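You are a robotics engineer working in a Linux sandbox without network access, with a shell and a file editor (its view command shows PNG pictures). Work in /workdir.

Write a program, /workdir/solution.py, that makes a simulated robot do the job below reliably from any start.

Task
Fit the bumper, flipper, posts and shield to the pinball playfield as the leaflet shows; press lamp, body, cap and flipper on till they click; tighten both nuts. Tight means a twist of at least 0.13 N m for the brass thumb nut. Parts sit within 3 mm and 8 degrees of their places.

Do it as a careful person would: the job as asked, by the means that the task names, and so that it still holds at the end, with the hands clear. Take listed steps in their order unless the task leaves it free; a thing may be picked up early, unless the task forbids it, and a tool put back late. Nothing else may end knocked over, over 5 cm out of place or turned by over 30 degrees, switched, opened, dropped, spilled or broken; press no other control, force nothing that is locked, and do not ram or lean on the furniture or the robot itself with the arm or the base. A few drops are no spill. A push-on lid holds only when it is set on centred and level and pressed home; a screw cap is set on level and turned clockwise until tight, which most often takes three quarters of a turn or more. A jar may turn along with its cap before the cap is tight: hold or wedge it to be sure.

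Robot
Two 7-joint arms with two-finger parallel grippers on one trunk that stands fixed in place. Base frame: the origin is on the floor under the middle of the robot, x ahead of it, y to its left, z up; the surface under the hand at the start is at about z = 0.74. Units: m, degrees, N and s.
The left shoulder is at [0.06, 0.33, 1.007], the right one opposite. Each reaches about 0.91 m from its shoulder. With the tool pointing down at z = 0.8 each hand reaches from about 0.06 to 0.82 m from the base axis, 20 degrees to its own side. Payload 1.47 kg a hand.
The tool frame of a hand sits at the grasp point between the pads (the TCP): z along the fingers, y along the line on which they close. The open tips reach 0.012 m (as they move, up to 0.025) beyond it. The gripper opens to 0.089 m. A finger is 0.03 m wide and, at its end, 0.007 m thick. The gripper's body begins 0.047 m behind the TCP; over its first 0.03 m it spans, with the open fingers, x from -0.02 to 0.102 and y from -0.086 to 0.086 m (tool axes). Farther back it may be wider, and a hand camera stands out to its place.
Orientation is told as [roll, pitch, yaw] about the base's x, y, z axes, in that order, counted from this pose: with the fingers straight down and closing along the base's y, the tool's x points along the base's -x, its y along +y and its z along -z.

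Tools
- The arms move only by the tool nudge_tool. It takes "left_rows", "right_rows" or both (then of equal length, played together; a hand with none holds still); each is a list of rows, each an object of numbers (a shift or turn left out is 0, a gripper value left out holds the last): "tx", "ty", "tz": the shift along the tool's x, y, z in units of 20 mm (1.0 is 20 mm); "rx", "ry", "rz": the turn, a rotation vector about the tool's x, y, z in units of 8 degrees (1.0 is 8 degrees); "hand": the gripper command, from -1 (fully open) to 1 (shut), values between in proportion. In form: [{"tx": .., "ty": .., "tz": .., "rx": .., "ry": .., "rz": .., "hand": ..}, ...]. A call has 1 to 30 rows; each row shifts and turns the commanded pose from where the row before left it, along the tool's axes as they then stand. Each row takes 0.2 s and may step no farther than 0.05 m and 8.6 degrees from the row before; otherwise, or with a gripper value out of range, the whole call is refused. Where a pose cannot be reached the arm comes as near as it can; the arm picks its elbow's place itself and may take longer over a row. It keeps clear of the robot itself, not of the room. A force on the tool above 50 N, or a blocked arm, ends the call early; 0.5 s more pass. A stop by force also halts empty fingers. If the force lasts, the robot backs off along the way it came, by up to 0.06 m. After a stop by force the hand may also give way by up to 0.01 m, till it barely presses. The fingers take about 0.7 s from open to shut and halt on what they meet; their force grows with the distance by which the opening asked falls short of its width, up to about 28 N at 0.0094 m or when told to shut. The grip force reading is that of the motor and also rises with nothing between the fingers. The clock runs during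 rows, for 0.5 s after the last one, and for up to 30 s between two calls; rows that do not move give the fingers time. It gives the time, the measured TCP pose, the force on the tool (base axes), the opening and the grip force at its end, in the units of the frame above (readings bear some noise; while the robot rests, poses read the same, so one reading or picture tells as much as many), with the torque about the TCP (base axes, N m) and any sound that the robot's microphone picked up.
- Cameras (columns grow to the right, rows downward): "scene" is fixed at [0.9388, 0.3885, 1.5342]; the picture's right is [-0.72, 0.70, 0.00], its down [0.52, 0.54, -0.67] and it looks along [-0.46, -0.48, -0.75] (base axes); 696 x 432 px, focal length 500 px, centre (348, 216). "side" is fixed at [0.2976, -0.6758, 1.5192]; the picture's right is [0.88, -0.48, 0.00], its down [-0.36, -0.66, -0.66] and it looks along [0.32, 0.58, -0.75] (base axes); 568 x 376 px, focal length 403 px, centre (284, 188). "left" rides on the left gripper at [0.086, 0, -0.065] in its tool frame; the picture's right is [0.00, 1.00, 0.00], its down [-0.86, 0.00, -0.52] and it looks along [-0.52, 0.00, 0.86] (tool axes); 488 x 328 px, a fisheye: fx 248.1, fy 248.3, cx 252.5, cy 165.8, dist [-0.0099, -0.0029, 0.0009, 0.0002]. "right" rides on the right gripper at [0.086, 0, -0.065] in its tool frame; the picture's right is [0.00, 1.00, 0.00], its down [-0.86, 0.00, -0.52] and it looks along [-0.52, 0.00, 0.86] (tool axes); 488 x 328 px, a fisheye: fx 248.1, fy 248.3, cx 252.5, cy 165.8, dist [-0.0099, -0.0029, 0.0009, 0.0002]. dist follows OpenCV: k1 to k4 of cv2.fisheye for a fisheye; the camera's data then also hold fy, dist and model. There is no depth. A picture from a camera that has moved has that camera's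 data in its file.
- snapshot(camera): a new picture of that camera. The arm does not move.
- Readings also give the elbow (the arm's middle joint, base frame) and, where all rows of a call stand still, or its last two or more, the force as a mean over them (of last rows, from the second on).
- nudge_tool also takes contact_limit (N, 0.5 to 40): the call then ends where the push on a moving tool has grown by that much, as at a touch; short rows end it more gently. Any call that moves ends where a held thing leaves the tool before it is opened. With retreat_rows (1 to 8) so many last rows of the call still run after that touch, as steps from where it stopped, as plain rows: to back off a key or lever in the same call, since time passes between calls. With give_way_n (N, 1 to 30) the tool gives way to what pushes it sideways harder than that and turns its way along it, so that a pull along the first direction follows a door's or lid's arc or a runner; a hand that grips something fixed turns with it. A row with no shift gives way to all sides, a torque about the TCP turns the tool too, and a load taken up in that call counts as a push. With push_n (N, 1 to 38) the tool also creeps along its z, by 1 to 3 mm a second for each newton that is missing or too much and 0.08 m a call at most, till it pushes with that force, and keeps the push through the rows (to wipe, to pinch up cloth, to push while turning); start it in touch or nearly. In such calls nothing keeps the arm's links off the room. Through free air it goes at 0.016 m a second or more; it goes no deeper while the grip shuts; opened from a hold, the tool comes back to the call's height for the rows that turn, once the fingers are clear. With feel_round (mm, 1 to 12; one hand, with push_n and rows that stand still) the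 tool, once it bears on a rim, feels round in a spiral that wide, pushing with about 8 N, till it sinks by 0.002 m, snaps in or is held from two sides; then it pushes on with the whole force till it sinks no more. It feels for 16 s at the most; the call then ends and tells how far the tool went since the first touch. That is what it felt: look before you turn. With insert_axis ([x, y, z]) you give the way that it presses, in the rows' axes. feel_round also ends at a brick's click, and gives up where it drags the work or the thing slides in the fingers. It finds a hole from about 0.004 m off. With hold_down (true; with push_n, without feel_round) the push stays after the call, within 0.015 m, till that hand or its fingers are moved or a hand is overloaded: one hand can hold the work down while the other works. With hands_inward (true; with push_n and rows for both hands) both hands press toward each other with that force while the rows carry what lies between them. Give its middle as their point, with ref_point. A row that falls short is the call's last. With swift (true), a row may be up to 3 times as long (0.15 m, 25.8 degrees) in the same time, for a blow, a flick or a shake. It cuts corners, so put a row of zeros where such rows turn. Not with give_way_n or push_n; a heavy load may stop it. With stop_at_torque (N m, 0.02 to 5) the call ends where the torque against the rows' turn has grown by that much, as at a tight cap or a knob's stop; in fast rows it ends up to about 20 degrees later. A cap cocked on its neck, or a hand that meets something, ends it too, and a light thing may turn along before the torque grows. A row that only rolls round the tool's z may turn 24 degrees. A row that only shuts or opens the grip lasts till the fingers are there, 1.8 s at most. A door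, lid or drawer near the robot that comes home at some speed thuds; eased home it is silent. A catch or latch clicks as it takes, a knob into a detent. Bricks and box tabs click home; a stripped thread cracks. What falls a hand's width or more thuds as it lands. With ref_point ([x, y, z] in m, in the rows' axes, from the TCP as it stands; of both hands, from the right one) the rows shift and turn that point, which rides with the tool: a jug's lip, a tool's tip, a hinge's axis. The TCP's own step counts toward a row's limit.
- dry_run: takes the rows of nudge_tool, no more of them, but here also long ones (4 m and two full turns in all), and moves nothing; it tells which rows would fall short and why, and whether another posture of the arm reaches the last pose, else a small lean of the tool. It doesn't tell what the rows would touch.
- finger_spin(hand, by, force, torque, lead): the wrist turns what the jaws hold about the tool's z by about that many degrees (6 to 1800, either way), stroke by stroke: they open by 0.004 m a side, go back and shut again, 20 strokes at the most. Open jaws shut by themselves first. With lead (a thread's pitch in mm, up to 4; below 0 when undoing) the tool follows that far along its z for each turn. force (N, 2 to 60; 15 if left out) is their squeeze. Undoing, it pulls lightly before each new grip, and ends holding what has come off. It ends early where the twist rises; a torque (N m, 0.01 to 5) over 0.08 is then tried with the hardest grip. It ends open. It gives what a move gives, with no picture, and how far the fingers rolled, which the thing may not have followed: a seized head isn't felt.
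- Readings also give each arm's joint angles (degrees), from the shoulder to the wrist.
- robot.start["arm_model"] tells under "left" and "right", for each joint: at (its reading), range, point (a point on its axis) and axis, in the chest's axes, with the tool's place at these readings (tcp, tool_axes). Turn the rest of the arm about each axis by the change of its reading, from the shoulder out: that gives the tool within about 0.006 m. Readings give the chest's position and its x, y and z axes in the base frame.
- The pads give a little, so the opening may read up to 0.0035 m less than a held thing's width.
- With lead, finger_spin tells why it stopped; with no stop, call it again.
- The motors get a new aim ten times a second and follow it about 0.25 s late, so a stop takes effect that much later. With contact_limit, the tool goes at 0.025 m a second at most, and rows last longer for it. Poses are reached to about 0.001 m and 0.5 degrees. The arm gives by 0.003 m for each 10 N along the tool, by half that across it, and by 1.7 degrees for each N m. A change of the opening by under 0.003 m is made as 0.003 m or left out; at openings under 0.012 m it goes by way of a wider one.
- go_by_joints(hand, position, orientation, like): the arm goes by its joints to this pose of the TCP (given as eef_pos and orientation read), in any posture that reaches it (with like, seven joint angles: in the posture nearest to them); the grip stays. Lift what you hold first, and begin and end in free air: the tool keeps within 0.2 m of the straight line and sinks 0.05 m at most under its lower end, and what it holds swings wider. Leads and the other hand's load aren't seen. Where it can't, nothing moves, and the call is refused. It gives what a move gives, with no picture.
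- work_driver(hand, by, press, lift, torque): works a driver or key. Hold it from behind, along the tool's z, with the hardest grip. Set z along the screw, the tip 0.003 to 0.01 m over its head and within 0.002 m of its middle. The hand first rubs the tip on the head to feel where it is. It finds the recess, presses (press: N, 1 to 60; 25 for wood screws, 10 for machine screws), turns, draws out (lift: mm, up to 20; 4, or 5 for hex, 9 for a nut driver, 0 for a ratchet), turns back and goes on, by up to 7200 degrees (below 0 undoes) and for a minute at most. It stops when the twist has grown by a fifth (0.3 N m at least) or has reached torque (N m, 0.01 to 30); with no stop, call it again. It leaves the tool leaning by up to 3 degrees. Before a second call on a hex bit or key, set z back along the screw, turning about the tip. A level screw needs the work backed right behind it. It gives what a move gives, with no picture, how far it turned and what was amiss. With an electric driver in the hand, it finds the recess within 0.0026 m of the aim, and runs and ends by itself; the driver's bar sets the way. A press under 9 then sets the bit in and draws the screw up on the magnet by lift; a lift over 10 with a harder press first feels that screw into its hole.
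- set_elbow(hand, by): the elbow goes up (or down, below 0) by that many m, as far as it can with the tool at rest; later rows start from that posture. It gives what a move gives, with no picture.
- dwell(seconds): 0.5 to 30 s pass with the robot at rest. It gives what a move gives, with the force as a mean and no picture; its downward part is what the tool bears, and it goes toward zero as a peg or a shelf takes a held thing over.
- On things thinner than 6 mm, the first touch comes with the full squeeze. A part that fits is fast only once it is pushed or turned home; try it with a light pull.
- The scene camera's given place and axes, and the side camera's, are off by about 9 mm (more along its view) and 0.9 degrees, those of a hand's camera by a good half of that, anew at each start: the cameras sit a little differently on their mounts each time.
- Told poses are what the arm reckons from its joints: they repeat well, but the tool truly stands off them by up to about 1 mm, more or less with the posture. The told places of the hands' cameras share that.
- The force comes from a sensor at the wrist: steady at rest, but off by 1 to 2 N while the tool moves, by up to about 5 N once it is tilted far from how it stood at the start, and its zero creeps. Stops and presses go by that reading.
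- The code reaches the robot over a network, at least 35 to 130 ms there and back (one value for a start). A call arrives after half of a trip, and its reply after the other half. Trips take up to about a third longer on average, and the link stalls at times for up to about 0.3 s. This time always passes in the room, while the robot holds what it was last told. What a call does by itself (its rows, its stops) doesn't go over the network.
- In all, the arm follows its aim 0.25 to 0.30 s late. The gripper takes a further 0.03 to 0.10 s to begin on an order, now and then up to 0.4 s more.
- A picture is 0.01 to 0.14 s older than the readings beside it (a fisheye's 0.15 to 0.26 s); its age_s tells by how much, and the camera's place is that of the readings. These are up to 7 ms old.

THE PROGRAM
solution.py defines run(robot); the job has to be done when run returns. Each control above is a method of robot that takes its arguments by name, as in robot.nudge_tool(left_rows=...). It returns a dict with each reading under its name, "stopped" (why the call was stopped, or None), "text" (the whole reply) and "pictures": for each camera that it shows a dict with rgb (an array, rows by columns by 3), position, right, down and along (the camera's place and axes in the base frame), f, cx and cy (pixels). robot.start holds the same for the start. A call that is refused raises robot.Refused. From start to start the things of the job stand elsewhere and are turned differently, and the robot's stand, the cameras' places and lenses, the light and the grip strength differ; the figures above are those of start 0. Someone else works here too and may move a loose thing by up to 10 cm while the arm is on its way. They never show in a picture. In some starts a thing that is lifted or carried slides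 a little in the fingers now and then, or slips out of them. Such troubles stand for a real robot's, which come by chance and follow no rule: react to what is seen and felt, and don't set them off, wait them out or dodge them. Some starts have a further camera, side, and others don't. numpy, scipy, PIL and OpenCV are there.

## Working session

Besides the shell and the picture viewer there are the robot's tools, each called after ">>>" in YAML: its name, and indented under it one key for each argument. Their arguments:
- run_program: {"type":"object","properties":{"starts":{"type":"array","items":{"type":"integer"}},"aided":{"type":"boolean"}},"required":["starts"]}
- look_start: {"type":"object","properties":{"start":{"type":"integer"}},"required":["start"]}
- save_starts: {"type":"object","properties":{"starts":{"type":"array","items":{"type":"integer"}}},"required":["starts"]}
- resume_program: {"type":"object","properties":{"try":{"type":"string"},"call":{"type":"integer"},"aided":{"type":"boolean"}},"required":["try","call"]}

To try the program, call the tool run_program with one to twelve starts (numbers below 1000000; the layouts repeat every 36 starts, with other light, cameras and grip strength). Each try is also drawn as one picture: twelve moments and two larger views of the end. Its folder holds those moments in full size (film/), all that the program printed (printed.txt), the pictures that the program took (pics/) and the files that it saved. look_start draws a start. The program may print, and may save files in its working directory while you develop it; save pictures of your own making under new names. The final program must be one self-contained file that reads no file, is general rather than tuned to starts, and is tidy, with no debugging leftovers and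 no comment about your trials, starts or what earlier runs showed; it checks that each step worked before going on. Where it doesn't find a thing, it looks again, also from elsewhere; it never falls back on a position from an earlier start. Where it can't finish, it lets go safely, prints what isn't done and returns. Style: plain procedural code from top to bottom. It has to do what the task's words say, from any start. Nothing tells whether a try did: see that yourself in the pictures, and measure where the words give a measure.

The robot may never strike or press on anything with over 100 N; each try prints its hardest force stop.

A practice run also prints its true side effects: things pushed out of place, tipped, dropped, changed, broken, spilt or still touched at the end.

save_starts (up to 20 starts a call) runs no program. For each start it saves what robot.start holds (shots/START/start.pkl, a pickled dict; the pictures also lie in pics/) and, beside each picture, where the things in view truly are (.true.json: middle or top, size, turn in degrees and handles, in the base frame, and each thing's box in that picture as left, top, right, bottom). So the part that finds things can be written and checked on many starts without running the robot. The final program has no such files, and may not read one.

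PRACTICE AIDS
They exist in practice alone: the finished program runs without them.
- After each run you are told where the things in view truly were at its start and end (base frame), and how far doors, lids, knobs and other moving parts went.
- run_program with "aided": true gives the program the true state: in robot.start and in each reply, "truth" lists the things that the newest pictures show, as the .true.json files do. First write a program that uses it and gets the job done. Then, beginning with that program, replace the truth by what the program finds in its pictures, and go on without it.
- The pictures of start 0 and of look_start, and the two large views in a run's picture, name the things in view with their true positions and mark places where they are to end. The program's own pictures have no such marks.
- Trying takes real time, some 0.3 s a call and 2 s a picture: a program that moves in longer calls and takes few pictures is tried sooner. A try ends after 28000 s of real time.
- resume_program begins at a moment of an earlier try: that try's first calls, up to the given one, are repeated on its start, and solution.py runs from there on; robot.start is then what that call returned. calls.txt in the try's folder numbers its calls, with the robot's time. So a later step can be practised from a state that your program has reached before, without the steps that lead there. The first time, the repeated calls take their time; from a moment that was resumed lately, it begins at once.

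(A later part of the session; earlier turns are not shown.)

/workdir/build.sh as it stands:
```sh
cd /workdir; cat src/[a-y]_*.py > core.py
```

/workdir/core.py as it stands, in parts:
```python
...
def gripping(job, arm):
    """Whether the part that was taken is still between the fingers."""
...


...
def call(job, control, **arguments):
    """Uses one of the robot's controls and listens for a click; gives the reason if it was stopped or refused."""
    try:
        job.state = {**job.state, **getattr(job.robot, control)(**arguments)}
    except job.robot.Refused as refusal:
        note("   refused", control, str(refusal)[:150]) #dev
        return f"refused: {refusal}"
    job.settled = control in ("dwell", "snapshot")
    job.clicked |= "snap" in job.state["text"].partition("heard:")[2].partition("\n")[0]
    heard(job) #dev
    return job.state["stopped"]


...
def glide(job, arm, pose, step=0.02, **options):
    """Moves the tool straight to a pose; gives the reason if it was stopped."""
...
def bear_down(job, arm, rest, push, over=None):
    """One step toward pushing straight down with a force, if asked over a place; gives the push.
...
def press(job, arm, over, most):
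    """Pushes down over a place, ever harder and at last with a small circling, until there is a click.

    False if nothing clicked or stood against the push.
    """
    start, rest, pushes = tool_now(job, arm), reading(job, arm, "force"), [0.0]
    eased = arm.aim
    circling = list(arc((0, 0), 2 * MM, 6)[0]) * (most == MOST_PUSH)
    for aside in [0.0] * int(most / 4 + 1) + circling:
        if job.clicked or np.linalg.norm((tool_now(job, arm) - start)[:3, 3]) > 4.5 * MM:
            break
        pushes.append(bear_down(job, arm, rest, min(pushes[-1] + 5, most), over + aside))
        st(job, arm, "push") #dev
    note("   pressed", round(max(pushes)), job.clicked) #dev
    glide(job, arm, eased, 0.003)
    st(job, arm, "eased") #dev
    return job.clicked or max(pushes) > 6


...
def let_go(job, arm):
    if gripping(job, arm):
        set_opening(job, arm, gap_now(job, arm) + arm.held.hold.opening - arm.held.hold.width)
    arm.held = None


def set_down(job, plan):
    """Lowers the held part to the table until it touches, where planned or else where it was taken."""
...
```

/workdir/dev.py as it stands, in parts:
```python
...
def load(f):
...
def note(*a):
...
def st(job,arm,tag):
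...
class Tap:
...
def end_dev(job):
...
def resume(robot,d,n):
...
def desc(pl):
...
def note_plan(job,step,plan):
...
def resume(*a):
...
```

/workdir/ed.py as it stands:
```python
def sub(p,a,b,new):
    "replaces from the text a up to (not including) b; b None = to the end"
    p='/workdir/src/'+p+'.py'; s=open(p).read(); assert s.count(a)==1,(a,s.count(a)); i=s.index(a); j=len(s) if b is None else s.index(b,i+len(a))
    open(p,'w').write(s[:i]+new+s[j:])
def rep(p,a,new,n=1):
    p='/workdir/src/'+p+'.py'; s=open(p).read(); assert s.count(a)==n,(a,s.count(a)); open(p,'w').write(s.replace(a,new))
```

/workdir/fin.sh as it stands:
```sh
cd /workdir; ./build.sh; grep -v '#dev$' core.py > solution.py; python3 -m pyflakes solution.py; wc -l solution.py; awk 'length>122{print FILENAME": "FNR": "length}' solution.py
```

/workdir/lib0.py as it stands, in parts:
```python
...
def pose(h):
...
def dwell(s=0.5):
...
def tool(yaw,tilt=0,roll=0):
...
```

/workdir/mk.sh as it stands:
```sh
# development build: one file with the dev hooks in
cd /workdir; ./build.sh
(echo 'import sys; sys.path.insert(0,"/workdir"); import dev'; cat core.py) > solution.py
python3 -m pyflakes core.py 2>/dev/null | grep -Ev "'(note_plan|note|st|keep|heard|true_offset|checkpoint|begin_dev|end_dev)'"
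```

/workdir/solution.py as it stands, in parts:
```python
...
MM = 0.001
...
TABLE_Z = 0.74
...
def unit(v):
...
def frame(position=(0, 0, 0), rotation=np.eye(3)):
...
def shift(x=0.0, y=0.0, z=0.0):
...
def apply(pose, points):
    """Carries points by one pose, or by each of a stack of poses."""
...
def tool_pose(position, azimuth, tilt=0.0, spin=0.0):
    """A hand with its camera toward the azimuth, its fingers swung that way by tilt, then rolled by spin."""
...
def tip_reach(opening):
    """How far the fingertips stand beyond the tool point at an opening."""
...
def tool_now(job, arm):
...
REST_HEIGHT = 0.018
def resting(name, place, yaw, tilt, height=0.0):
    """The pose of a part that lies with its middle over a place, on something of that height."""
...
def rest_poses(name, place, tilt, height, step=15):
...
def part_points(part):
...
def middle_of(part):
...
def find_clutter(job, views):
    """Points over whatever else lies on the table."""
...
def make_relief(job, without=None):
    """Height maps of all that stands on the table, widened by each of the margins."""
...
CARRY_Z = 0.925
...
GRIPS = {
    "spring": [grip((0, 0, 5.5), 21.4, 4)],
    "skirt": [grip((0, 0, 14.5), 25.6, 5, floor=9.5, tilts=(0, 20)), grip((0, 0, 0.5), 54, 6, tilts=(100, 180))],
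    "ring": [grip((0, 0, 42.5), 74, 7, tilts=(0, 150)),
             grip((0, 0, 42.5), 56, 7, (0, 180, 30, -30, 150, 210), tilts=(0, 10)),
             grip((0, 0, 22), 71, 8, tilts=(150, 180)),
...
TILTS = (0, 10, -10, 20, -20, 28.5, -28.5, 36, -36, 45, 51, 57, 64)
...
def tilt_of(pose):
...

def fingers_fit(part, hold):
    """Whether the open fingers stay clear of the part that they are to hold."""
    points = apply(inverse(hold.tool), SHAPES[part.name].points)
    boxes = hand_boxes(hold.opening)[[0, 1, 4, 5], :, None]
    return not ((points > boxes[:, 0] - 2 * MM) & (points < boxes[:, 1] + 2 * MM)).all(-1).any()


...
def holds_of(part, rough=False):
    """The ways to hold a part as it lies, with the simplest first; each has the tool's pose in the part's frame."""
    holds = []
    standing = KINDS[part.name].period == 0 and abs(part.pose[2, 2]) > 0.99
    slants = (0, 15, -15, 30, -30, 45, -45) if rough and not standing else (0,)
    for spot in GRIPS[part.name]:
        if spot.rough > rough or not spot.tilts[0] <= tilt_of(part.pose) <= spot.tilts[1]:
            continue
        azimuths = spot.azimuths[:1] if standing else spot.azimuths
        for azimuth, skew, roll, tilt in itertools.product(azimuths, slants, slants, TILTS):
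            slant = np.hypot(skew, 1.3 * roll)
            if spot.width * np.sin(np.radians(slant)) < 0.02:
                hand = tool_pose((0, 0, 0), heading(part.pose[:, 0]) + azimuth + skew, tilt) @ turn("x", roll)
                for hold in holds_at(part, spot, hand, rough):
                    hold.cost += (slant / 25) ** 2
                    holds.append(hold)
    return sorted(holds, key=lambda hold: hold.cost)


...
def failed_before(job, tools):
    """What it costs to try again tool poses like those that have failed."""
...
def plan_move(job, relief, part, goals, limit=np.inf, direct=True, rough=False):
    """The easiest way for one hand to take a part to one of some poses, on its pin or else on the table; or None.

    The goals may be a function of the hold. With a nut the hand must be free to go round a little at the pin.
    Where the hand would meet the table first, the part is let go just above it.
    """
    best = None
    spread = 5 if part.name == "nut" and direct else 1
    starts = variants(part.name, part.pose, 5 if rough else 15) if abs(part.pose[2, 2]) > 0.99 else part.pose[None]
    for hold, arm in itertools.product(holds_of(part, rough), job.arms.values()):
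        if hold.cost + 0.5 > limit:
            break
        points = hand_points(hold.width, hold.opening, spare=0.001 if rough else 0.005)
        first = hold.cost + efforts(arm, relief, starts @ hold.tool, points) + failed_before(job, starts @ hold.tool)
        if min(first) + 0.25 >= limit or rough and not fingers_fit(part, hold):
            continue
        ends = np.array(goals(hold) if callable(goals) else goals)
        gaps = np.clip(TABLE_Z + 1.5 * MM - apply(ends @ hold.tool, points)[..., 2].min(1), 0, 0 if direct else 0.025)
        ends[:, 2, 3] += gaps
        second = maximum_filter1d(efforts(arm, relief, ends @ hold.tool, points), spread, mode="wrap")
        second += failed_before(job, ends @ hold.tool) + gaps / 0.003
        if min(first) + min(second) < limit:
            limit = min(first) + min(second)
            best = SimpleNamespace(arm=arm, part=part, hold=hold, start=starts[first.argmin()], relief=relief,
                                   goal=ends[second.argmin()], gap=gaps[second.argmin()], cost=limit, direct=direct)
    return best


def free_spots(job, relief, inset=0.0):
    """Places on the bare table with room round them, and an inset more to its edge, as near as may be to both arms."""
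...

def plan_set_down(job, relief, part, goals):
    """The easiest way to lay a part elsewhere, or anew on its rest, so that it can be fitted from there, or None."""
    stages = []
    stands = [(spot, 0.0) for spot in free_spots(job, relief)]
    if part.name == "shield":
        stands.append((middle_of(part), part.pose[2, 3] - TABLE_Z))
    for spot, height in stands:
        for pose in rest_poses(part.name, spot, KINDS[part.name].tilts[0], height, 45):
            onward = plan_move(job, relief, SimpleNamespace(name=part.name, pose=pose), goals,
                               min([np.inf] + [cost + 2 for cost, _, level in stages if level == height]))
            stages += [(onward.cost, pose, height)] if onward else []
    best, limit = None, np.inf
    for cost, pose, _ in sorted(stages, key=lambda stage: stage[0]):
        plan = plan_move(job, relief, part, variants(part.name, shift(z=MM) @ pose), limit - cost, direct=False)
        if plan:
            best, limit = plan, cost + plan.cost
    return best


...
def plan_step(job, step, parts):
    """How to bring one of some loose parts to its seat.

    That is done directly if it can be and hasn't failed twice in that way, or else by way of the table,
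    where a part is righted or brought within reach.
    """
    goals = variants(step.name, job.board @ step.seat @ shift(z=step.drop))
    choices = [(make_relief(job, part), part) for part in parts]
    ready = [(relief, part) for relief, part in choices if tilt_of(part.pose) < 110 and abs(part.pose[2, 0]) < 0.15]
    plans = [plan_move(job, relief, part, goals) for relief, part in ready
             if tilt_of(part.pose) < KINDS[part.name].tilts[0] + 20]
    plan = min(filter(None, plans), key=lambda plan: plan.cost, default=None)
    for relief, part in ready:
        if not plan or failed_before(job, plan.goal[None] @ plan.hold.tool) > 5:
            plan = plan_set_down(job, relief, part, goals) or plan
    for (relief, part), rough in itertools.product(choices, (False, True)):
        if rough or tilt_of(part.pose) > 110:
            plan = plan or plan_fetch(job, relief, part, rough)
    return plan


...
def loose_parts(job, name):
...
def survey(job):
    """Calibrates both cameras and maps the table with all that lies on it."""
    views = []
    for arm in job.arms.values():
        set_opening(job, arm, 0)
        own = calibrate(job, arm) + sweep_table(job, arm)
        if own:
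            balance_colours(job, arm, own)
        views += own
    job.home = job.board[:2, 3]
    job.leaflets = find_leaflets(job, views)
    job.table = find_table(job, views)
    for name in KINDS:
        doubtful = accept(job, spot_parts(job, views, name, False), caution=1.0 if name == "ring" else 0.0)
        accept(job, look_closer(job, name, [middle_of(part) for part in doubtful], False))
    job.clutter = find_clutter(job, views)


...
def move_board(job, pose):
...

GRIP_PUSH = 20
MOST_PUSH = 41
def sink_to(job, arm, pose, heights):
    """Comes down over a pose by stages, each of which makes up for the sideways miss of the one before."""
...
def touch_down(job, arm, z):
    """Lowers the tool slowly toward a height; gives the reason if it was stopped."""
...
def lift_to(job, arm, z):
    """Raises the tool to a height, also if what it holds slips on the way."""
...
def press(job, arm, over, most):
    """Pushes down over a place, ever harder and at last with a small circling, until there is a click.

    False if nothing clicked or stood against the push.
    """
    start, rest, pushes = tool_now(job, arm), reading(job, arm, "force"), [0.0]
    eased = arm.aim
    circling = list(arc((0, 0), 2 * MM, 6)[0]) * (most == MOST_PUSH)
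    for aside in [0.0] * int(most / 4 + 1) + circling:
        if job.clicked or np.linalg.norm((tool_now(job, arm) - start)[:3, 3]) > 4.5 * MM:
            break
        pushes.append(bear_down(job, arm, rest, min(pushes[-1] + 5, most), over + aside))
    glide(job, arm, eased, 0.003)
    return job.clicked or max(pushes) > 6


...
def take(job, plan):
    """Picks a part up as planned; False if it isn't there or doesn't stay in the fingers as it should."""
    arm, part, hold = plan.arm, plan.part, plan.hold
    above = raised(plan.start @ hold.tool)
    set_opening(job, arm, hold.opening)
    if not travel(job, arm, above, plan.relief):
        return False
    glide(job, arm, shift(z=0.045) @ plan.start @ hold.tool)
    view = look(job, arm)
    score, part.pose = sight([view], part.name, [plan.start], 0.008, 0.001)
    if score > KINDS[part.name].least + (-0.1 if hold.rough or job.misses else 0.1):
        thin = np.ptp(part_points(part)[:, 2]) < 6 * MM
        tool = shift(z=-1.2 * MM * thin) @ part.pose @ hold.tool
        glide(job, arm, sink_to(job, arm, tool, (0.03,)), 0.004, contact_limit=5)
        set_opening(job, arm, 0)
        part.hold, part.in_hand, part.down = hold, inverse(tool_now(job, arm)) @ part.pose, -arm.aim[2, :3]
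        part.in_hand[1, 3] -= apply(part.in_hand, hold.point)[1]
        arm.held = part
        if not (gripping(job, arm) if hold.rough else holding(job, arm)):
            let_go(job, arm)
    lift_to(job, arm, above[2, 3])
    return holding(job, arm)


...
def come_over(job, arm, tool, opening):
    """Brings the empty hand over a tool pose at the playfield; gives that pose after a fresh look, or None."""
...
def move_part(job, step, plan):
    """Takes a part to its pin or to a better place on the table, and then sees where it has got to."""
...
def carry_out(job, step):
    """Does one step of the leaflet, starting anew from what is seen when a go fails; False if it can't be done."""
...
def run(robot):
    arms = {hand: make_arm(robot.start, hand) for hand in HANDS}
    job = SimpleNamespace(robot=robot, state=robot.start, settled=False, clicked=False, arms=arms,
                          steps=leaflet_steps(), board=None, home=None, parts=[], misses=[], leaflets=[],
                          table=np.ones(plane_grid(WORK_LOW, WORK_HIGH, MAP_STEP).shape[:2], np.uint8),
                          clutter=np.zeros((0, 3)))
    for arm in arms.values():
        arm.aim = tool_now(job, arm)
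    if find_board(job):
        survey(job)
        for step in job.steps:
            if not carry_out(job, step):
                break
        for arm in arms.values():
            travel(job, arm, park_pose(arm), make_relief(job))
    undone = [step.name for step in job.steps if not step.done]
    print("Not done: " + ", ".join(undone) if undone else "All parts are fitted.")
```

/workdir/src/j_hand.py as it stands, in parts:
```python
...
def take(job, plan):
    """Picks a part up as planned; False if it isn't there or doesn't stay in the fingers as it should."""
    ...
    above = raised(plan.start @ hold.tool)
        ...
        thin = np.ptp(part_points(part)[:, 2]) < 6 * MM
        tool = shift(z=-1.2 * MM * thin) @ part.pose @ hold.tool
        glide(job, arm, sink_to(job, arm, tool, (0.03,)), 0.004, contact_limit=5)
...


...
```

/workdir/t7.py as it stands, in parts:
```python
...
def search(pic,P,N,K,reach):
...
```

```bash
cd /workdir && cat > e6.py <<'EOF'
from ed import *
rep('b_arm','''    job.clicked |= "snap" in job.state["text"].partition("heard:")[2].partition("\\n")[0]
''','''    sounds = job.state["text"].partition("heard:")[2].partition("\\n")[0]
    job.clicked = (job.clicked or "snap" in sounds) and "pop" not in sounds.rpartition("snap")[2]
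''')
rep('b_arm','''    """Uses one of the robot's controls and listens for a click; gives the reason if it was stopped or refused."""''',
'''    """Uses one of the robot's controls; gives the reason if it was stopped or refused.

    It listens for the snap of a part that goes home, and for the pop of one that comes out again.
    """''')
rep('j_hand','''    glide(job, arm, eased, 0.003)
''','''    if gripping(job, arm):
        for push in (pushes[-1] / 3 + 1, 1):
            bear_down(job, arm, rest, push)
    else:
        glide(job, arm, eased, 0.003)
''')
rep('j_hand','''    False if nothing clicked or stood against the push.
''','''    A hand that grips the part then eases off without pulling. False if nothing clicked or stood against the push.
''')
EOF
python3 e6.py; f(){ sed -E "s/ +/ /g; s/\['touch'\]/T/g; s/ \[\]//; s/\[ /[/g; s/ \]/]/g" | cut -c1-${1:-120}; }; grep -A60 "^body left" runs/029_start229/log.txt | f 70 | awk 'NR<=27' ; grep -E "top|pressed" runs/029_start229/log.txt | f 60 | sed -n 5,15p; echo; grep -A50 "^shield left direct c5.1" runs/029_start225/log.txt | f 110 | grep -v "!!" | awk '/^nut/{exit} {print}'
```

```text
body left direct c1.6 w48/62 az-15 t10 > az-21 t10 tilt 0>0 t 375.0 n 
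 resight 0.82 [0.6 -0.1 -0.1 0. 0. -0.]
 board 386 0.97 [-0. 0.1 0.3 0.1 0.1 -0.]
 inhand 0.7 [-0. -0.1 -0.2 0.1 -0. -0.] true [-0.9 -0.2 0.] tilt 0
 touch [-72.4 20.2 22.1] F [0.4 -0.6 0.6] op 0.0479 T
 push [-72.2 20.2 22.1] F [0.2 -0.7 4.4] op 0.0479
 push [-72.1 20.4 22.1] F [-0.8 0.3 9.7] op 0.0479
 push [-72. 20.6 22.] F [0. -0.8 14.4] op 0.0479
 push [-71.9 20.7 21.8] F [-2.7 0.9 20.] op 0.0479
 push [-71.9 20.7 21.7] F [0.4 -0.4 19.6] op 0.0479
 push [-71.8 20.9 21.6] F [-0.4 -0.2 20.9] op 0.0479
 pressed 20 False
 eased [-72.1 20. 22.] F [1. -0.6 1.3] op 0.0479
 board 434 0.96 [-0.5 0.1 -0.3 0.1 0.1 -0.]
 seated 0.83 true [-0.2 -0.7 1.6] tilt 0
 board 398 0.96 [0.4 -0.1 -0. 0. 0.1 0.]
 top [-66.1 33.3 56.8] F [0.4 -0.5 1.3] op 0.0367 T
 push [-66.5 32.7 56.5] F [0.9 -0.8 5.5] op 0.0367
 push [-66.4 33. 56.3] F [-0.6 0. 9.5] op 0.0371
 push [-66.3 33. 52.1] F [-0.3 -0.9 11.6] op 0.0371
 pressed 10 False
 eased [-66.6 33.3 56.7] F [0.6 -0.6 0.9] op 0.0367
 board 344 0.97 [-0.1 0.1 0.2 0. 0. -0.]
 top [-73. 34.7 56.5] F [0.5 -0.5 1.3] op 0.0367 T
 push [-73.2 34.4 56.3] F [1. -1. 5.7] op 0.0367
 push [-73.2 34.4 56.1] F [1.7 -1.3 9.1] op 0.0367
 push [-72.9 34.2 55.8] F [0.5 -1.3 13.4] op 0.0371
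 top [-66.1 33.3 56.8] F [0.4 -0.5 1.3] op 0.0367 T
 pressed 10 False
 top [-73. 34.7 56.5] F [0.5 -0.5 1.3] op 0.0367 T
 pressed 12 False
 !! 288 ['stopped in row 4 (left hand): the force on the too
 eased [-72.7 33. 49.7] F [0.2 -0.6 2.8] op 0.0367 ['stopped
 top [-60.2 29.2 56.8] F [0.4 -0.2 1.4] op 0.036 T
 pressed 17 False
 top [-80.2 31.9 56.5] F [0.4 -0.3 1.3] op 0.0364 T
 pressed 13 False
 top [-85.4 25.9 56.4] F [0.1 0.2 1.5] op 0.036 T

shield left direct c5.1 w63/77 az-103 t20 > az-2 t20 tilt 0>0 t 699.5 n 442
 resight 0.46 [-0.4 -0.3 0. -0. 0. 0.]
 grip [-72.2 -166.7 -34.3] F [-1.4 0.1 8.] op 0.0
 MISS False 0.0
 found shield 0.64 [0.589 -0.112 0.743] 0 true [0.1 0.5 -0.5] tilt 0
shield right STAGE c2.2 w68/82 az-22 t0 > az37 t-0 tilt 0>0 t 752.7 n 462
 resight 0.79 [-0.1 1. 0. -0. 0. 0.]
 grip [-44.7 -169.3 -34.4] F [0.7 -1.4 9.2] op 0.0
 MISS False 0.0
 found shield 0.76 [0.601 -0.089 0.743] 0 true [0.3 -0.1 -0.5] tilt 0
shield right direct c6.7 w63/77 az-101 t36 > az-2 t36 tilt 0>0 t 808.7 n 480
 resight 0.83 [-0.1 -0.4 -0. -0. 0. -0.1]
 grip [-35.7 -146.7 -34.5] F [-1. 1.3 8.4] op 0.0
 MISS False 0.0
 found shield 0.74 [0.628 -0.093 0.743] 0 true [-0. 0. -0.5] tilt 0
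shield left direct c10.1 w63/77 az-92 t20 > az-2 t20 tilt 0>0 t 861.5 n 497
 resight 0.71 [-0.5 -0.4 0. -0. 0. -0.1]
 grip [-8.4 -146.6 -34.4] F [0.4 -1. 5.5] op 0.0
 MISS False 0.0
 found shield 0.75 [0.651 -0.095 0.743] 0 true [0.5 -0.4 -0.4] tilt 0
shield right direct c11.4 w63/77 az-86 t36 > az-2 t36 tilt 0>0 t 929.0 n 519
 resight 0.82 [0.4 -0.1 0.1 -0. 0. 0.2]
 grip [15.2 -146.5 -34.5] F [-2.4 0.8 9.6] op 0.0
 MISS False 0.0
 found shield 0.79 [0.678 -0.092 0.743] 0 true [0.7 0.1 -0.5] tilt 0
shield right direct c12.0 w63/77 az-82 t36 > az-2 t36 tilt 0>0 t 967.1 n 535
 resight 0.82 [0.3 -0.4 0.1 -0. 0. -0.]
 grip [41.2 -140.8 -34.4] F [-2.6 0.7 7.9] op 0.0
 MISS False 0.0
 found shield 0.76 [0.705 -0.089 0.743] 0 true [0.1 -0.3 -0.4] tilt 0
shield right STAGE c2.4 w56/70 az57 t-0 > az93 t-0 tilt 0>0 t 1020.2 n 554
 resight 0.8 [0.1 0.1 0.1 -0. -0. -0.1]
 set down [-155.4 -146.9 -34.5] F [-0.2 0.4 -0.1] op 0.056 T
 found shield 0.73 [0.483 -0.076 0.743] 0 true [-0.3 -0.8 -0.5] tilt 0
shield left direct c4.6 w56/70 az-87 t20 > az-49 t20 tilt 0>0 t 1087.6 n 577
 resight 0.7 [-0.7 0.6 0. 0. 0. -0.1]
 board 145 0.94 [-0.5 0.5 0.1 -0. 0. -0.1]
 inhand 0.81 [0.5 0.5 -0.1 -0.5 -0.1 0.2] true [1.6 -0.4 0.3] tilt 0
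 touch [89.8 46. 23.4] F [0.3 0.2 1.8] op 0.056
 inhand 0.79 [-0.3 0. 0.2 -0.4 0. 0.1] true [0.3 -0.8 0.5] tilt 1
 board 171 0.93 [0.3 -0.3 0.4 -0. 0.1 0.1]
 seated 0.79 true [-1. -0.9 -1.5] tilt 0
```

```bash
cd /workdir && cat > t77.py <<'EOF'
import glob,re,numpy as np,collections
R=collections.defaultdict(list)
for f in sorted(glob.glob('runs/02[0-9]*/log.txt')):
    name=None; top=None
    for l in open(f):
        m=re.match(r'([a-z]+) (left|right) ',l)
        if m: name=m[1]; top=None
        if l.startswith('   top'): top=np.array(re.search(r'\[(.*?)\]',l)[1].split(),float)
        if l.startswith('   pressed') and top is not None:
            c=(-72,20) if name!='flipper' else (88,-48)
            tilted=np.hypot(*(top[:2]-c))>7
            R[name,bool(tilted)].append((l.split()[2]=='True',int(l.split()[1]),f.split('/')[1][:3]+'_'+f.split('/')[1][9:],top[2])); top=None
for k,v in sorted(R.items()): print(k,sum(x[0] for x in v),len(v),[(x[2],x[1],float(x[3])) for x in v if not x[0]][:14])
EOF
python3 t77.py
sed -i 's/tool = shift(z=-1.2 \* MM \* thin)/tool = shift(z=-2.7 * MM * thin)/' src/j_hand.py; sh mk.sh; cat >> solution.py <<'EOF'
def run(robot):
    import pickle,builtins
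    global TILTS
    job=SimpleNamespace(**pickle.load(open('/workdir/runs/029_start225/mid_462.pk','rb')))
    job.robot=dev.Tap(robot); job.robot.n=462; job.state=job.robot.dwell(seconds=0.5); builtins.JOB=job
    step=next(s for s in job.steps if not s.done); G=GRIPS['shield']
    for w,t in ((68,0),(63,0),(63,36),(68,20),(56,36),(63,20),(56,0)):
        GRIPS['shield']=[g for g in G if abs(g.width*1e3-w)<2]; TILTS=(t,); job.misses=[]
        part=loose_parts(job,'shield')[0]; rel=make_relief(job,part)
        plan=plan_move(job,rel,part,[shift(z=MM)@resting('shield',np.array((0.57,-0.12)),y,0) for y in range(0,360,30)],direct=False)
        note_plan(job,step,plan)
        if plan: move_part(job,step,plan)
    end_dev(job)
EOF
```

```text
('body', False) 36 36 []
('body', True) 9 17 [('023_7', 12, 56.5), ('023_7', 16, 56.5), ('023_7', 17, 56.5), ('023_7', 9, 53.1), ('029_229', 10, 56.8), ('029_229', 12, 56.5), ('029_229', 17, 56.8), ('029_229', 13, 56.5)]
('cap', False) 16 24 [('023_4', 44, 64.8), ('023_4', 44, 65.0), ('023_4', 44, 64.7), ('023_4', 43, 65.0), ('023_4', 44, 64.7), ('023_4', 36, 68.8), ('023_4', 34, 68.6), ('023_4', 37, 68.4)]
('cap', True) 2 2 []
('flipper', True) 55 55 []
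('lamp', False) 40 43 [('020_15', 24, 47.7), ('020_15', 34, 47.7), ('020_15', 24, 47.4)]
('lamp', True) 6 6 []
```

>>> resume_program:
  try: "029_start225"
  call: 462
  aided: true

```text
start 225: the program ran to its end; ended at 1366 s after 216 calls; force stops 1, the hardest at 50 N; side effects: none; picture: runs/030_start225/film.png
truly, at the start (base frame, m): pinball playfield piece middle [0.653, 0.053, 0.775], turned -7.0 degrees; skirt spring middle [0.415, 0.408, 0.744], turned -17.0 degrees; yellow bumper skirt middle [0.588, 0.233, 0.748], turned 86.0 degrees; kicker ring middle [0.702, 0.307, 0.758], turned 11.0 degrees; green star post middle [0.486, -0.219, 0.752], turned -24.0 degrees; green star post middle [0.585, -0.221, 0.752], turned 177.0 degrees; green star post middle [0.484, 0.019, 0.752], turned 91.0 degrees; orange slingshot shield middle [0.773, -0.133, 0.759], turned -87.0 degrees; orange bumper lamp middle [0.534, 0.362, 0.746], turned 145.0 degrees; white bumper body middle [0.504, 0.207, 0.755], turned 180.0 degrees; red bumper cap middle [0.51, 0.444, 0.75], turned 57.0 degrees; flipper bat middle [0.563, -0.134, 0.751], turned -103.0 degrees; brass thumb nut middle [0.625, -0.141, 0.746], turned -66.0 degrees; brass thumb nut middle [0.662, -0.222, 0.746], turned -112.0 degrees; round oak rest middle [0.779, -0.139, 0.749], turned -87.0 degrees; drilled oak block middle [0.703, 0.335, 0.749], turned -83.0 degrees
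truly, at the end (base frame, m): pinball playfield piece middle [0.654, 0.052, 0.775], turned -7.0 degrees; skirt spring middle [0.584, 0.08, 0.778], turned -55.0 degrees; yellow bumper skirt middle [0.585, 0.08, 0.785], turned 79.0 degrees; kicker ring middle [0.585, 0.078, 0.782], turned -7.0 degrees; green star post middle [0.718, 0.103, 0.786], turned -1.0 degrees; green star post middle [0.757, 0.059, 0.786], turned -158.0 degrees; green star post middle [0.768, 0.101, 0.786], turned 65.0 degrees; orange slingshot shield middle [0.568, -0.112, 0.741], turned -120.0 degrees; orange bumper lamp middle [0.584, 0.08, 0.813], turned -68.0 degrees; white bumper body middle [0.584, 0.08, 0.811], turned 172.0 degrees; red bumper cap middle [0.584, 0.08, 0.83], turned 20.0 degrees; flipper bat middle [0.714, -0.001, 0.787], turned -7.0 degrees; brass thumb nut middle [0.631, -0.149, 0.746], turned -60.0 degrees; brass thumb nut middle [0.662, -0.222, 0.746], turned -112.0 degrees; round oak rest middle [0.779, -0.139, 0.749], turned -87.0 degrees; red player middle [0.483, 0.717, 0.75], turned -88.0 degrees
```

```bash
cd /workdir && sh fin.sh 2>/dev/null; grep -E "^shield|grip|set down|MISS" runs/030_start225/log.txt | sed -E "s/ +/ /g" | cut -c1-90
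```

```text
2175 solution.py
shield right STAGE c2.2 w68/82 az-22 t0 > az-8 t-0 tilt 0>0 t 753.8 n 463
 set down [ -63.5 -180.4 -34.3] F [-0.6 0.3 1. ] op 0.0685 ['touch']
shield left STAGE c4.3 w63/77 az-85 t0 > az-55 t0 tilt 0>0 t 795.4 n 488
 set down [ -63.7 -180.9 -34.3] F [0.6 0.4 0.7] op 0.0629 ['touch']
shield right STAGE c6.0 w63/77 az125 t36 > az125 t36 tilt 0>0 t 998.7 n 558
 grip [ -62.4 -179.3 -34.3] F [-0.3 -1.9 10.5] op 0.0 []
 MISS False 0.0
shield left STAGE c6.1 w68/82 az30 t20 > az-38 t20 tilt 0>0 t 1055.2 n 575
 grip [ -48.6 -164.5 -34.3] F [1. 0.2 0.4] op 0.0 ['stopped in row 1 (left hand): the forc
 MISS False 0.0
shield NO PLAN t 1242.9 n 637
shield right STAGE c6.3 w63/77 az125 t20 > az-55 t20 tilt 0>0 t 1242.9 n 637
 grip [ -34.5 -185.1 -34.3] F [-1.8 -1.5 10.2] op 0.0 []
 MISS False 0.0
shield right STAGE c2.5 w56/70 az84 t0 > az18 t-0 tilt 0>0 t 1298.8 n 654
 set down [ -64.2 -180.5 -34.5] F [-0.4 -0.1 -0.1] op 0.056 ['touch']
```

```bash
cd /workdir && sh mk.sh; sed -i 's/shift(z=-2.7 \* MM \* thin)/shift(z=-THIN * MM * thin)/' solution.py; cat >> solution.py <<'EOF'
def run(robot):
    import pickle,builtins
    global TILTS,THIN
    job=SimpleNamespace(**pickle.load(open('/workdir/runs/029_start225/mid_462.pk','rb')))
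    job.robot=dev.Tap(robot); job.robot.n=462; job.state=job.robot.dwell(seconds=0.5); builtins.JOB=job
    step=next(s for s in job.steps if not s.done); G=GRIPS['shield']
    for w,t,x,THIN in ((63,20,10.5,2),(68,20,10.5,2),(63,20,13.5,2),(63,10,8,2.3),(68,10,8,2.3),(63,36,12,2),(56,28.5,11.5,2),(63,20,12,2),(63,0,0,2.3)):
        GRIPS['shield']=[g for g in G if abs(g.width*1e3-w)<2]; TILTS=(t,); job.misses=[]
        part=loose_parts(job,'shield')[0]; rel=make_relief(job,part)
        plan=plan_move(job,rel,part,[shift(z=MM)@resting('shield',np.array((0.52,-0.12)),y,0) for y in range(0,360,30)],direct=False)
        note_plan(job,step,plan)
        if plan:
            h=plan.hold; ahead=unit(h.tool[:3,0]*(1,1,0)); corner=apply(h.tool,(-0.015,0,tip_reach(h.width)))
            was=(h.point-corner)@ahead; note('   aside',w,t,x,THIN,'was',15-was*1e3,'z',corner[2]*1e3)
            h.tool=frame(ahead*(was-(15-x)*MM))@h.tool; h.opening=h.width+0.006
            move_part(job,step,plan)
    end_dev(job)
EOF
```

```text
(no output)
```

>>> resume_program:
  try: "029_start225"
  call: 462
  aided: true

```text
start 225: the program ran to its end; ended at 1600 s after 298 calls; force stops 0; side effects: none; picture: runs/031_start225/film.png
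truly, at the start (base frame, m): pinball playfield piece middle [0.653, 0.053, 0.775], turned -7.0 degrees; skirt spring middle [0.415, 0.408, 0.744], turned -17.0 degrees; yellow bumper skirt middle [0.588, 0.233, 0.748], turned 86.0 degrees; kicker ring middle [0.702, 0.307, 0.758], turned 11.0 degrees; green star post middle [0.486, -0.219, 0.752], turned -24.0 degrees; green star post middle [0.585, -0.221, 0.752], turned 177.0 degrees; green star post middle [0.484, 0.019, 0.752], turned 91.0 degrees; orange slingshot shield middle [0.773, -0.133, 0.759], turned -87.0 degrees; orange bumper lamp middle [0.534, 0.362, 0.746], turned 145.0 degrees; white bumper body middle [0.504, 0.207, 0.755], turned 180.0 degrees; red bumper cap middle [0.51, 0.444, 0.75], turned 57.0 degrees; flipper bat middle [0.563, -0.134, 0.751], turned -103.0 degrees; brass thumb nut middle [0.625, -0.141, 0.746], turned -66.0 degrees; brass thumb nut middle [0.662, -0.222, 0.746], turned -112.0 degrees; round oak rest middle [0.779, -0.139, 0.749], turned -87.0 degrees; drilled oak block middle [0.703, 0.335, 0.749], turned -83.0 degrees
truly, at the end (base frame, m): pinball playfield piece middle [0.654, 0.052, 0.775], turned -7.0 degrees; yellow bumper skirt middle [0.585, 0.08, 0.785], turned 79.0 degrees; kicker ring middle [0.585, 0.078, 0.782], turned -7.0 degrees; green star post middle [0.718, 0.103, 0.786], turned -1.0 degrees; green star post middle [0.757, 0.059, 0.786], turned -158.0 degrees; green star post middle [0.768, 0.101, 0.786], turned 65.0 degrees; orange slingshot shield middle [0.511, -0.119, 0.741], turned -60.0 degrees; white bumper body middle [0.584, 0.08, 0.811], turned 172.0 degrees; red bumper cap middle [0.584, 0.08, 0.83], turned 20.0 degrees; flipper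 bat middle [0.714, -0.001, 0.787], turned -7.0 degrees; brass thumb nut middle [0.625, -0.141, 0.746], turned -66.0 degrees; brass thumb nut middle [0.662, -0.222, 0.746], turned -112.0 degrees; round oak rest middle [0.779, -0.139, 0.749], turned -87.0 degrees; pinball leaflet middle [0.959, 0.161, 0.873], turned -87.0 degrees; red player middle [0.483, 0.717, 0.75], turned -88.0 degrees
```

```bash
cd /workdir && sh fin.sh 2>/dev/null; grep -E "aside|grip|set down|NO PLAN" runs/031_start225/log.txt | sed -E "s/ +/ /g" | cut -c1-70; grep -n "seated 0.83" runs/029_start229/log.txt; sed -n 250,268p runs/029_start229/calls.txt | awk '{printf "%s:%s ",$1,substr($4,1,4)}'
```

```text
2175 solution.py
shield NO PLAN t 753.8 n 463
 aside 68 20 10.5 2 was 13.6792 z 1.4777
 grip [ -45.7 -170.8 -34.4] F [-1.3 -2.6 11.9] op 0.0 []
 aside 63 20 13.5 2 was 13.6769 z 1.4677
 grip [ -34.5 -160.2 -34.3] F [ 1.3 -0.4 2.7] op 0.0 ['stopped in row 
 aside 63 10 8 2.3 was 12.0446 z 1.4945
 set down [-113. -187.6 -34.2] F [0.6 0.3 0.7] op 0.0624 ['touch']
 aside 68 10 8 2.3 was 12.0451 z 1.5279
 grip [-112.2 -189.8 -34.5] F [-0.4 2.7 10.5] op 0.0 []
 aside 63 36 12 2 was 14.3319 z 1.5885
 grip [-105.8 -193.2 -34.4] F [-0.6 -1.2 11.6] op 0.0 []
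shield NO PLAN t 1282.0 n 651
 aside 63 20 12 2 was 13.6798 z 1.4583
 set down [-114.2 -186.2 -34.2] F [0.8 0.2 0.8] op 0.0624 ['touch']
 aside 63 0 0 2.3 was 0.0032 z 1.5256
 set down [-113.2 -187.3 -34.5] F [1. 0. 0.8] op 0.0629 ['touch']
86:   seated 0.83 true [-0.2 -0.7  1.6] tilt 0
250:nudg 251:nudg 252:nudg 253:nudg 254:nudg 255:nudg 256:nudg 257:nudg 258:nudg 259:dwel 260:snap 261:nudg 262:go_b 263:nudg 264:nudg 265:dwel 266:snap 267:nudg 268:nudg 
```

```bash
cd /workdir && cat > e7.py <<'EOF'
from ed import *
rep('j_hand','''        thin = np.ptp(part_points(part)[:, 2]) < 6 * MM
        tool = shift(z=-2.7 * MM * thin) @ part.pose @ hold.tool
''','''        deeper = 2.2 if lies_flat(part) else 1.2 * is_thin(part)
        tool = shift(z=-deeper * MM) @ part.pose @ hold.tool
''')
rep('h_plan','''def fingers_fit(part, hold):''','''def is_thin(part):
    return np.ptp(part_points(part)[:, 2]) < 6 * MM


def lies_flat(part):
    """Whether a thin part is off its rest, so that only upright fingers get a sure hold of its edges."""
    return is_thin(part) and abs(part.pose[2, 3] - TABLE_Z - REST_HEIGHT) > 5 * MM


def fingers_fit(part, hold):''')
rep('h_plan','''    for spot in GRIPS[part.name]:
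''','''    tilt_cost = 0.8 * (lies_flat(part) and tilt_of(part.pose) < 90)
    for spot in GRIPS[part.name]:
''')
rep('h_plan','''hold.cost += (slant / 25) ** 2
''','''hold.cost += (slant / 25) ** 2 + tilt_cost * np.hypot(tilt, roll)
''')
sub('h_plan','''def plan_set_down(job, relief, part, goals):''','''        for pose in rest_poses(''','''def plan_set_down(job, relief, part, goals, limit):
    """The easiest way to lay a part elsewhere, or anew on its rest, so that it can be fitted from there, or None."""
    stages = []
    stands = [(spot, 0.0) for spot in free_spots(job, relief)]
    if part.name == "shield":
        stands += [(spot, REST_HEIGHT) for spot in (job.rests if lies_flat(part) else [middle_of(part)])]
    for spot, height in stands:
''')
rep('h_plan','''    best, limit = None, np.inf
    for cost, pose, _ in''','''    best = None
    for cost, pose, _ in''')
rep('h_plan','''    That is done directly if it can be and hasn't failed twice in that way, or else by way of the table,
    where a part is righted or brought within reach.''','''    That is done directly unless that is too hard or has failed twice in that way, or else by way of the table,
    where a part is righted or brought within reach.''')
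rep('h_plan','''        if not plan or failed_before(job, plan.goal[None] @ plan.hold.tool) > 5:
            plan = plan_set_down(job, relief, part, goals) or plan''','''        if not plan or lies_flat(part) or failed_before(job, plan.goal[None] @ plan.hold.tool) > 5:
            plan = plan_set_down(job, relief, part, goals, plan.cost - 2 if plan else np.inf) or plan''')
rep('i_look','''    job.clutter = find_clutter(job, views)
''','''    job.rests = [middle_of(part) for part in loose_parts(job, "shield")]
    job.clutter = find_clutter(job, views)
''')
rep('k_run','''home=None, parts=[], misses=[], leaflets=[],''','''home=None, parts=[], misses=[], leaflets=[], rests=[],''')
EOF
python3 e7.py; sh mk.sh; cat > t78.py <<'EOF'
from replay import *
for run,n,rest in (('029_start225',442,(.779,-.139)),('029_start225',554,(.779,-.139)),('029_start225',577,(.779,-.139)),('027_start169',675,(.6,-.328))):
    job=SimpleNamespace(**pickle.load(open(f'runs/{run}/mid_{n}.pk','rb'))); job.rests=[np.array(rest)]; job.misses=[]
    t=time.time(); p=plan_step(job,job.steps[10],loose_parts(job,'shield')); print(run,n,desc(p),p.goal[:3,3],round(time.time()-t))
EOF
python3 t78.py
cat >> solution.py <<'EOF'
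def run(robot):
    import pickle,builtins
    job=SimpleNamespace(**pickle.load(open('/workdir/runs/029_start229/job_233.pk','rb')))
    job.robot=dev.Tap(robot); job.robot.n=261; job.state=job.robot.dwell(seconds=0.5); builtins.JOB=job
    for arm in job.arms.values(): arm.aim=tool_now(job,arm)
    step=job.steps[4]; step.part=loose_parts(job,'body')[0]; move_board(job,job.board); job.clicked=False; arm=job.arms['left']
    for opening,x,tilt,az in ((36,14.5,12,-30),(39,14.5,12,-30),(42,14.5,12,-30),(45,14.5,12,-30),(39,14.5,12,0),(42,14.5,12,0),(42,14.5,24,-15),(39,14.5,24,-15),(36,14.5,24,-15),(33,14.5,12,0),(36,14.5,6,-21)):
        top=apply(step.part.pose,(0,0,0.032)); tool=tool_pose(top,az,tilt)@shift(x*MM,0,-tip_reach(opening*MM))
        note('TRY',opening,x,tilt,az)
        tool=come_over(job,arm,shift(z=-0.005)@tool@np.eye(4),opening*MM)
        if tool is None or job.clicked: continue
        tool=shift(z=0.005)@tool
        sink_to(job,arm,tool,(0.014,0.009)); touch_down(job,arm,tool[2,3]-0.005); st(job,arm,'top')
        press(job,arm,tool[:2,3],20); lift_to(job,arm,CARRY_Z)
    end_dev(job)
EOF
```

```text
029_start225 442 left direct c21.1 w63/77 az-103 t20 > az-2 t20 tilt 0>0 [0.748 0.088 0.798] 29
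029_start225 554 right STAGE c2.4 w56/70 az57 t-0 > az93 t-0 tilt 0>0 [ 0.483 -0.076  0.741] 30
029_start225 577 left direct c20.6 w56/70 az-87 t20 > az-49 t20 tilt 0>0 [0.748 0.088 0.798] 31
027_start169 675 left direct c2.6 w56/70 az-78 t0 > az32 t-0 tilt 0>0 [ 0.651 -0.033  0.798] 9
```

>>> resume_program:
  try: "029_start229"
  call: 261
  aided: true

```text
start 229: the program ran to its end; ended at 480 s after 64 calls; force stops 0; side effects: none; picture: runs/032_start229/film.png
truly, at the start (base frame, m): pinball playfield piece middle [0.675, -0.056, 0.775], turned -96.0 degrees; skirt spring middle [0.515, 0.204, 0.744], turned 136.0 degrees; yellow bumper skirt middle [0.528, -0.016, 0.748], turned -40.0 degrees; kicker ring middle [0.566, 0.169, 0.753], turned -99.0 degrees; green star post middle [0.732, -0.434, 0.752], turned -36.0 degrees; green star post middle [0.635, -0.381, 0.752], turned -41.0 degrees; green star post middle [0.543, -0.102, 0.752], turned 170.0 degrees; orange slingshot shield middle [0.601, -0.251, 0.759], turned -98.0 degrees; orange bumper lamp middle [0.818, -0.071, 0.746], turned 117.0 degrees; white bumper body middle [0.675, 0.235, 0.755], turned 129.0 degrees; red bumper cap middle [0.745, 0.322, 0.75], turned -108.0 degrees; flipper bat middle [0.475, -0.22, 0.751], turned -43.0 degrees; brass thumb nut middle [0.831, -0.38, 0.746], turned 173.0 degrees; brass thumb nut middle [0.658, -0.301, 0.746], turned 96.0 degrees; round oak rest middle [0.606, -0.258, 0.749], turned -98.0 degrees
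truly, at the end (base frame, m): pinball playfield piece middle [0.675, -0.056, 0.775], turned -96.0 degrees; yellow bumper skirt middle [0.703, 0.013, 0.785], turned -32.0 degrees; kicker ring middle [0.704, 0.014, 0.782], turned 84.0 degrees; green star post middle [0.732, -0.434, 0.752], turned -36.0 degrees; green star post middle [0.635, -0.381, 0.752], turned -41.0 degrees; green star post middle [0.543, -0.102, 0.752], turned 170.0 degrees; orange slingshot shield middle [0.601, -0.251, 0.759], turned -98.0 degrees; orange bumper lamp middle [0.703, 0.013, 0.812], turned 34.0 degrees; white bumper body middle [0.703, 0.013, 0.811], turned 122.0 degrees; red bumper cap middle [0.745, 0.322, 0.75], turned -108.0 degrees; flipper bat middle [0.475, -0.22, 0.751], turned -43.0 degrees; brass thumb nut middle [0.831, -0.38, 0.746], turned 173.0 degrees; brass thumb nut middle [0.658, -0.301, 0.746], turned 96.0 degrees; drilled oak block middle [0.783, 0.189, 0.749], turned -97.0 degrees; pinball leaflet middle [0.986, -0.045, 0.873], turned -91.0 degrees; round oak rest middle [0.606, -0.258, 0.749], turned -98.0 degrees
```

```bash
cd /workdir && cp solution.py v/exp_body.py; sh fin.sh 2>/dev/null; awk '/TRY/{printf "\n%s",$0} /   top/{t=$0; sub(/ F .*/,"",t); printf "%s",t} /   push/{p=$0} /pressed/{printf "%s%s",p,$0} /!!/{printf " !!"}' runs/032_start229/log.txt | sed -E "s/ +/ /g; s/ \[\]//"
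```

```text
2186 solution.py

TRY 36 14.5 12 -30 top [-66. 33.1 56.8] push [-65.9 31.7 51.6] F [ 0.2 -0.7 9.9] op 0.0381 ['heard: snap'] pressed 9 True
TRY 39 14.5 12 -30
TRY 42 14.5 12 -30
TRY 45 14.5 12 -30
TRY 39 14.5 12 0
TRY 42 14.5 12 0
TRY 42 14.5 24 -15
TRY 39 14.5 24 -15
TRY 36 14.5 24 -15
TRY 33 14.5 12 0
TRY 36 14.5 6 -21
```

```bash
cd /workdir && sed -e 's/if tool is None or job.clicked: continue/job.clicked=False\n        if tool is None: continue/' -e 's/press(job,arm,tool\[:2,3\],20)/press(job,arm,tool[:2,3],35)/' v/exp_body.py > solution.py; tail -8 solution.py | head -4
```

```text
        note('TRY',opening,x,tilt,az)
        tool=come_over(job,arm,shift(z=-0.005)@tool@np.eye(4),opening*MM)
        job.clicked=False
        if tool is None: continue
```

>>> resume_program:
  try: "029_start229"
  call: 261
  aided: true

```text
start 229: the program ran to its end; ended at 650 s after 183 calls; force stops 0; side effects: none; picture: runs/033_start229/film.png
truly, at the start (base frame, m): pinball playfield piece middle [0.675, -0.056, 0.775], turned -96.0 degrees; skirt spring middle [0.515, 0.204, 0.744], turned 136.0 degrees; yellow bumper skirt middle [0.528, -0.016, 0.748], turned -40.0 degrees; kicker ring middle [0.566, 0.169, 0.753], turned -99.0 degrees; green star post middle [0.732, -0.434, 0.752], turned -36.0 degrees; green star post middle [0.635, -0.381, 0.752], turned -41.0 degrees; green star post middle [0.543, -0.102, 0.752], turned 170.0 degrees; orange slingshot shield middle [0.601, -0.251, 0.759], turned -98.0 degrees; orange bumper lamp middle [0.818, -0.071, 0.746], turned 117.0 degrees; white bumper body middle [0.675, 0.235, 0.755], turned 129.0 degrees; red bumper cap middle [0.745, 0.322, 0.75], turned -108.0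 degrees; flipper bat middle [0.475, -0.22, 0.751], turned -43.0 degrees; brass thumb nut middle [0.831, -0.38, 0.746], turned 173.0 degrees; brass thumb nut middle [0.658, -0.301, 0.746], turned 96.0 degrees; round oak rest middle [0.606, -0.258, 0.749], turned -98.0 degrees
truly, at the end (base frame, m): pinball playfield piece middle [0.671, -0.061, 0.775], turned -96.0 degrees; yellow bumper skirt middle [0.698, 0.008, 0.785], turned -33.0 degrees; kicker ring middle [0.7, 0.008, 0.782], turned 84.0 degrees; green star post middle [0.732, -0.434, 0.752], turned -36.0 degrees; green star post middle [0.635, -0.381, 0.752], turned -41.0 degrees; green star post middle [0.543, -0.102, 0.752], turned 170.0 degrees; orange slingshot shield middle [0.601, -0.251, 0.759], turned -98.0 degrees; orange bumper lamp middle [0.698, 0.008, 0.812], turned 33.0 degrees; white bumper body middle [0.698, 0.009, 0.811], turned 125.0 degrees; red bumper cap middle [0.745, 0.322, 0.75], turned -108.0 degrees; flipper bat middle [0.475, -0.22, 0.751], turned -43.0 degrees; brass thumb nut middle [0.831, -0.38, 0.746], turned 173.0 degrees; brass thumb nut middle [0.658, -0.301, 0.746], turned 96.0 degrees; drilled oak block middle [0.783, 0.189, 0.749], turned -97.0 degrees; pinball leaflet middle [0.986, -0.045, 0.873], turned -91.0 degrees; round oak rest middle [0.606, -0.258, 0.749], turned -98.0 degrees
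```

```bash
cd /workdir && cp solution.py v/exp_body.py; sh fin.sh 2>/dev/null; cat > tb.sh <<'EOF'
awk '/TRY/{printf "\n%s",$0} /   top/{t=$0; sub(/ F .*/,"",t); printf "%s",t} /   push/{p=$0} /pressed/{printf "%s%s",p,$0} /!!/{printf " !!"}' runs/$1/log.txt | sed -E "s/ +/ /g; s/ \[\]//"
EOF
sh tb.sh 033_start229
```

```text
2186 solution.py

TRY 36 14.5 12 -30 top [-65.6 33.2 56.9] push [-61.3 32.4 52.2] F [ 1. -5.2 17.9] op 0.0371 ['heard: snap'] pressed 17 True !!
TRY 39 14.5 12 -30 top [-66.2 33.3 55.5] !! push [-67.4 34.8 55.7] F [ 2. -0.1 8.1] op 0.036 pressed 31 False !!
TRY 42 14.5 12 -30 top [-66.3 33.2 55.7] push [-70.8 34.3 50.8] F [4.5 2.2 8. ] op 0.0364 pressed 8 False
TRY 45 14.5 12 -30 top [-66.1 33.2 54.3] !! push [-66.4 33.1 54.2] F [-1.2 0.7 7.4] op 0.0473 pressed 34 False !!
TRY 39 14.5 12 0 top [-73.9 34.1 55.5] !! push [-73.5 34.9 55.3] F [-1.8 0.5 8.7] op 0.0357 pressed 32 False !!
TRY 42 14.5 12 0 top [-73.5 34.4 55.5] push [-81.8 34.8 50.6] F [-2.3 9.1 31.1] op 0.0473 pressed 30 False !!
TRY 42 14.5 24 -15 top [-69.6 32.8 58.5] !! push [-83.1 37.5 52.8] F [0.2 0. 2.3] op 0.0527 ['heard: pop', 'stopped in row 3 (left hand): the held thing left the tool; the commanded pose is now the measured one'] pressed 27 False
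TRY 39 14.5 24 -15 top [-69.8 33.2 58.4] push [-75.3 35.6 54. ] F [ 4.1 2.4 15.2] op 0.0405 pressed 14 False
TRY 36 14.5 24 -15 top [-69.7 33.8 58.4] push [-69.8 30.2 46. ] F [ 1.3 -2.1 11.5] op 0.0367 pressed 18 False
TRY 33 14.5 12 0 top [-73.7 34.8 55.4] push [-78.7 34.6 51.9] F [-1.3 4.4 21.4] op 0.036 pressed 20 False !!
TRY 36 14.5 6 -21 top [-68.1 34.4 54.2] push [-68.9 34.2 45.1] F [ 1.5 -0.7 19. ] op 0.0422 pressed 19 False !!
```

```bash
cd /workdir && sh mk.sh; sed -i 's/^GRIP_PUSH = 20/GRIP_PUSH = 39/; s/if job.clicked or np.linalg.norm((tool_now(job, arm) - start)/if (job.clicked and not (arm.held and arm.held.name=="body")) or np.linalg.norm((tool_now(job, arm) - start)/' solution.py; cat >> solution.py <<'EOF'
def run(robot):
    job=dev.resume(robot,'029_start229',233); job.rests=[]
    for step in job.steps[4:7]: carry_out(job,step)
    end_dev(job)
EOF
python3 - <<'EOF'
import glob,re,numpy as np,collections
R=collections.defaultdict(list)
for f in sorted(glob.glob('/workdir/runs/02[3-9]*/log.txt')):
    zs=[];name=None;top=False
    for l in open(f):
        m=re.match(r'([a-z]+) (left|right) ',l)
        if m: name=m[1]; top=False; zs=[]
        if l.startswith('   top'): top=True
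        if l.startswith('   push'): zs.append(float(re.search(r'\[(.*?)\]',l)[1].split()[2]))
        if l.startswith('   pressed'):
            if not top and l.split()[2]=='False' and zs: R[name,'slide'].append(zs[0]-zs[-1]); R[name,'gripF'].append(int(l.split()[1]))
            if top and l.split()[2]=='True': R[name,'click'].append(int(l.split()[1]))
            zs=[]
for k,v in sorted(R.items()): print(k,len(v),np.percentile(v,(0,25,50,75,100)).round(1))
EOF
```

```text
('body', 'click') 32 [ 8.  15.5 17.  24.8 32. ]
('body', 'gripF') 32 [20. 20. 20. 20. 22.]
('body', 'slide') 32 [0.2 0.4 0.5 0.9 1.5]
('cap', 'click') 9 [21. 21. 22. 22. 28.]
('cap', 'gripF') 11 [20. 20. 20. 21. 21.]
('cap', 'slide') 11 [0.  0.4 0.6 0.8 1. ]
('flipper', 'click') 37 [21. 23. 25. 27. 31.]
('flipper', 'gripF') 37 [19. 20. 21. 21. 22.]
('flipper', 'slide') 37 [0.2 0.3 0.3 0.5 1.9]
('lamp', 'click') 30 [11.  21.  22.5 25.  26. ]
('lamp', 'gripF') 30 [19. 20. 20. 20. 21.]
('lamp', 'slide') 30 [-0.2  0.2  0.3  0.5  1.3]
```

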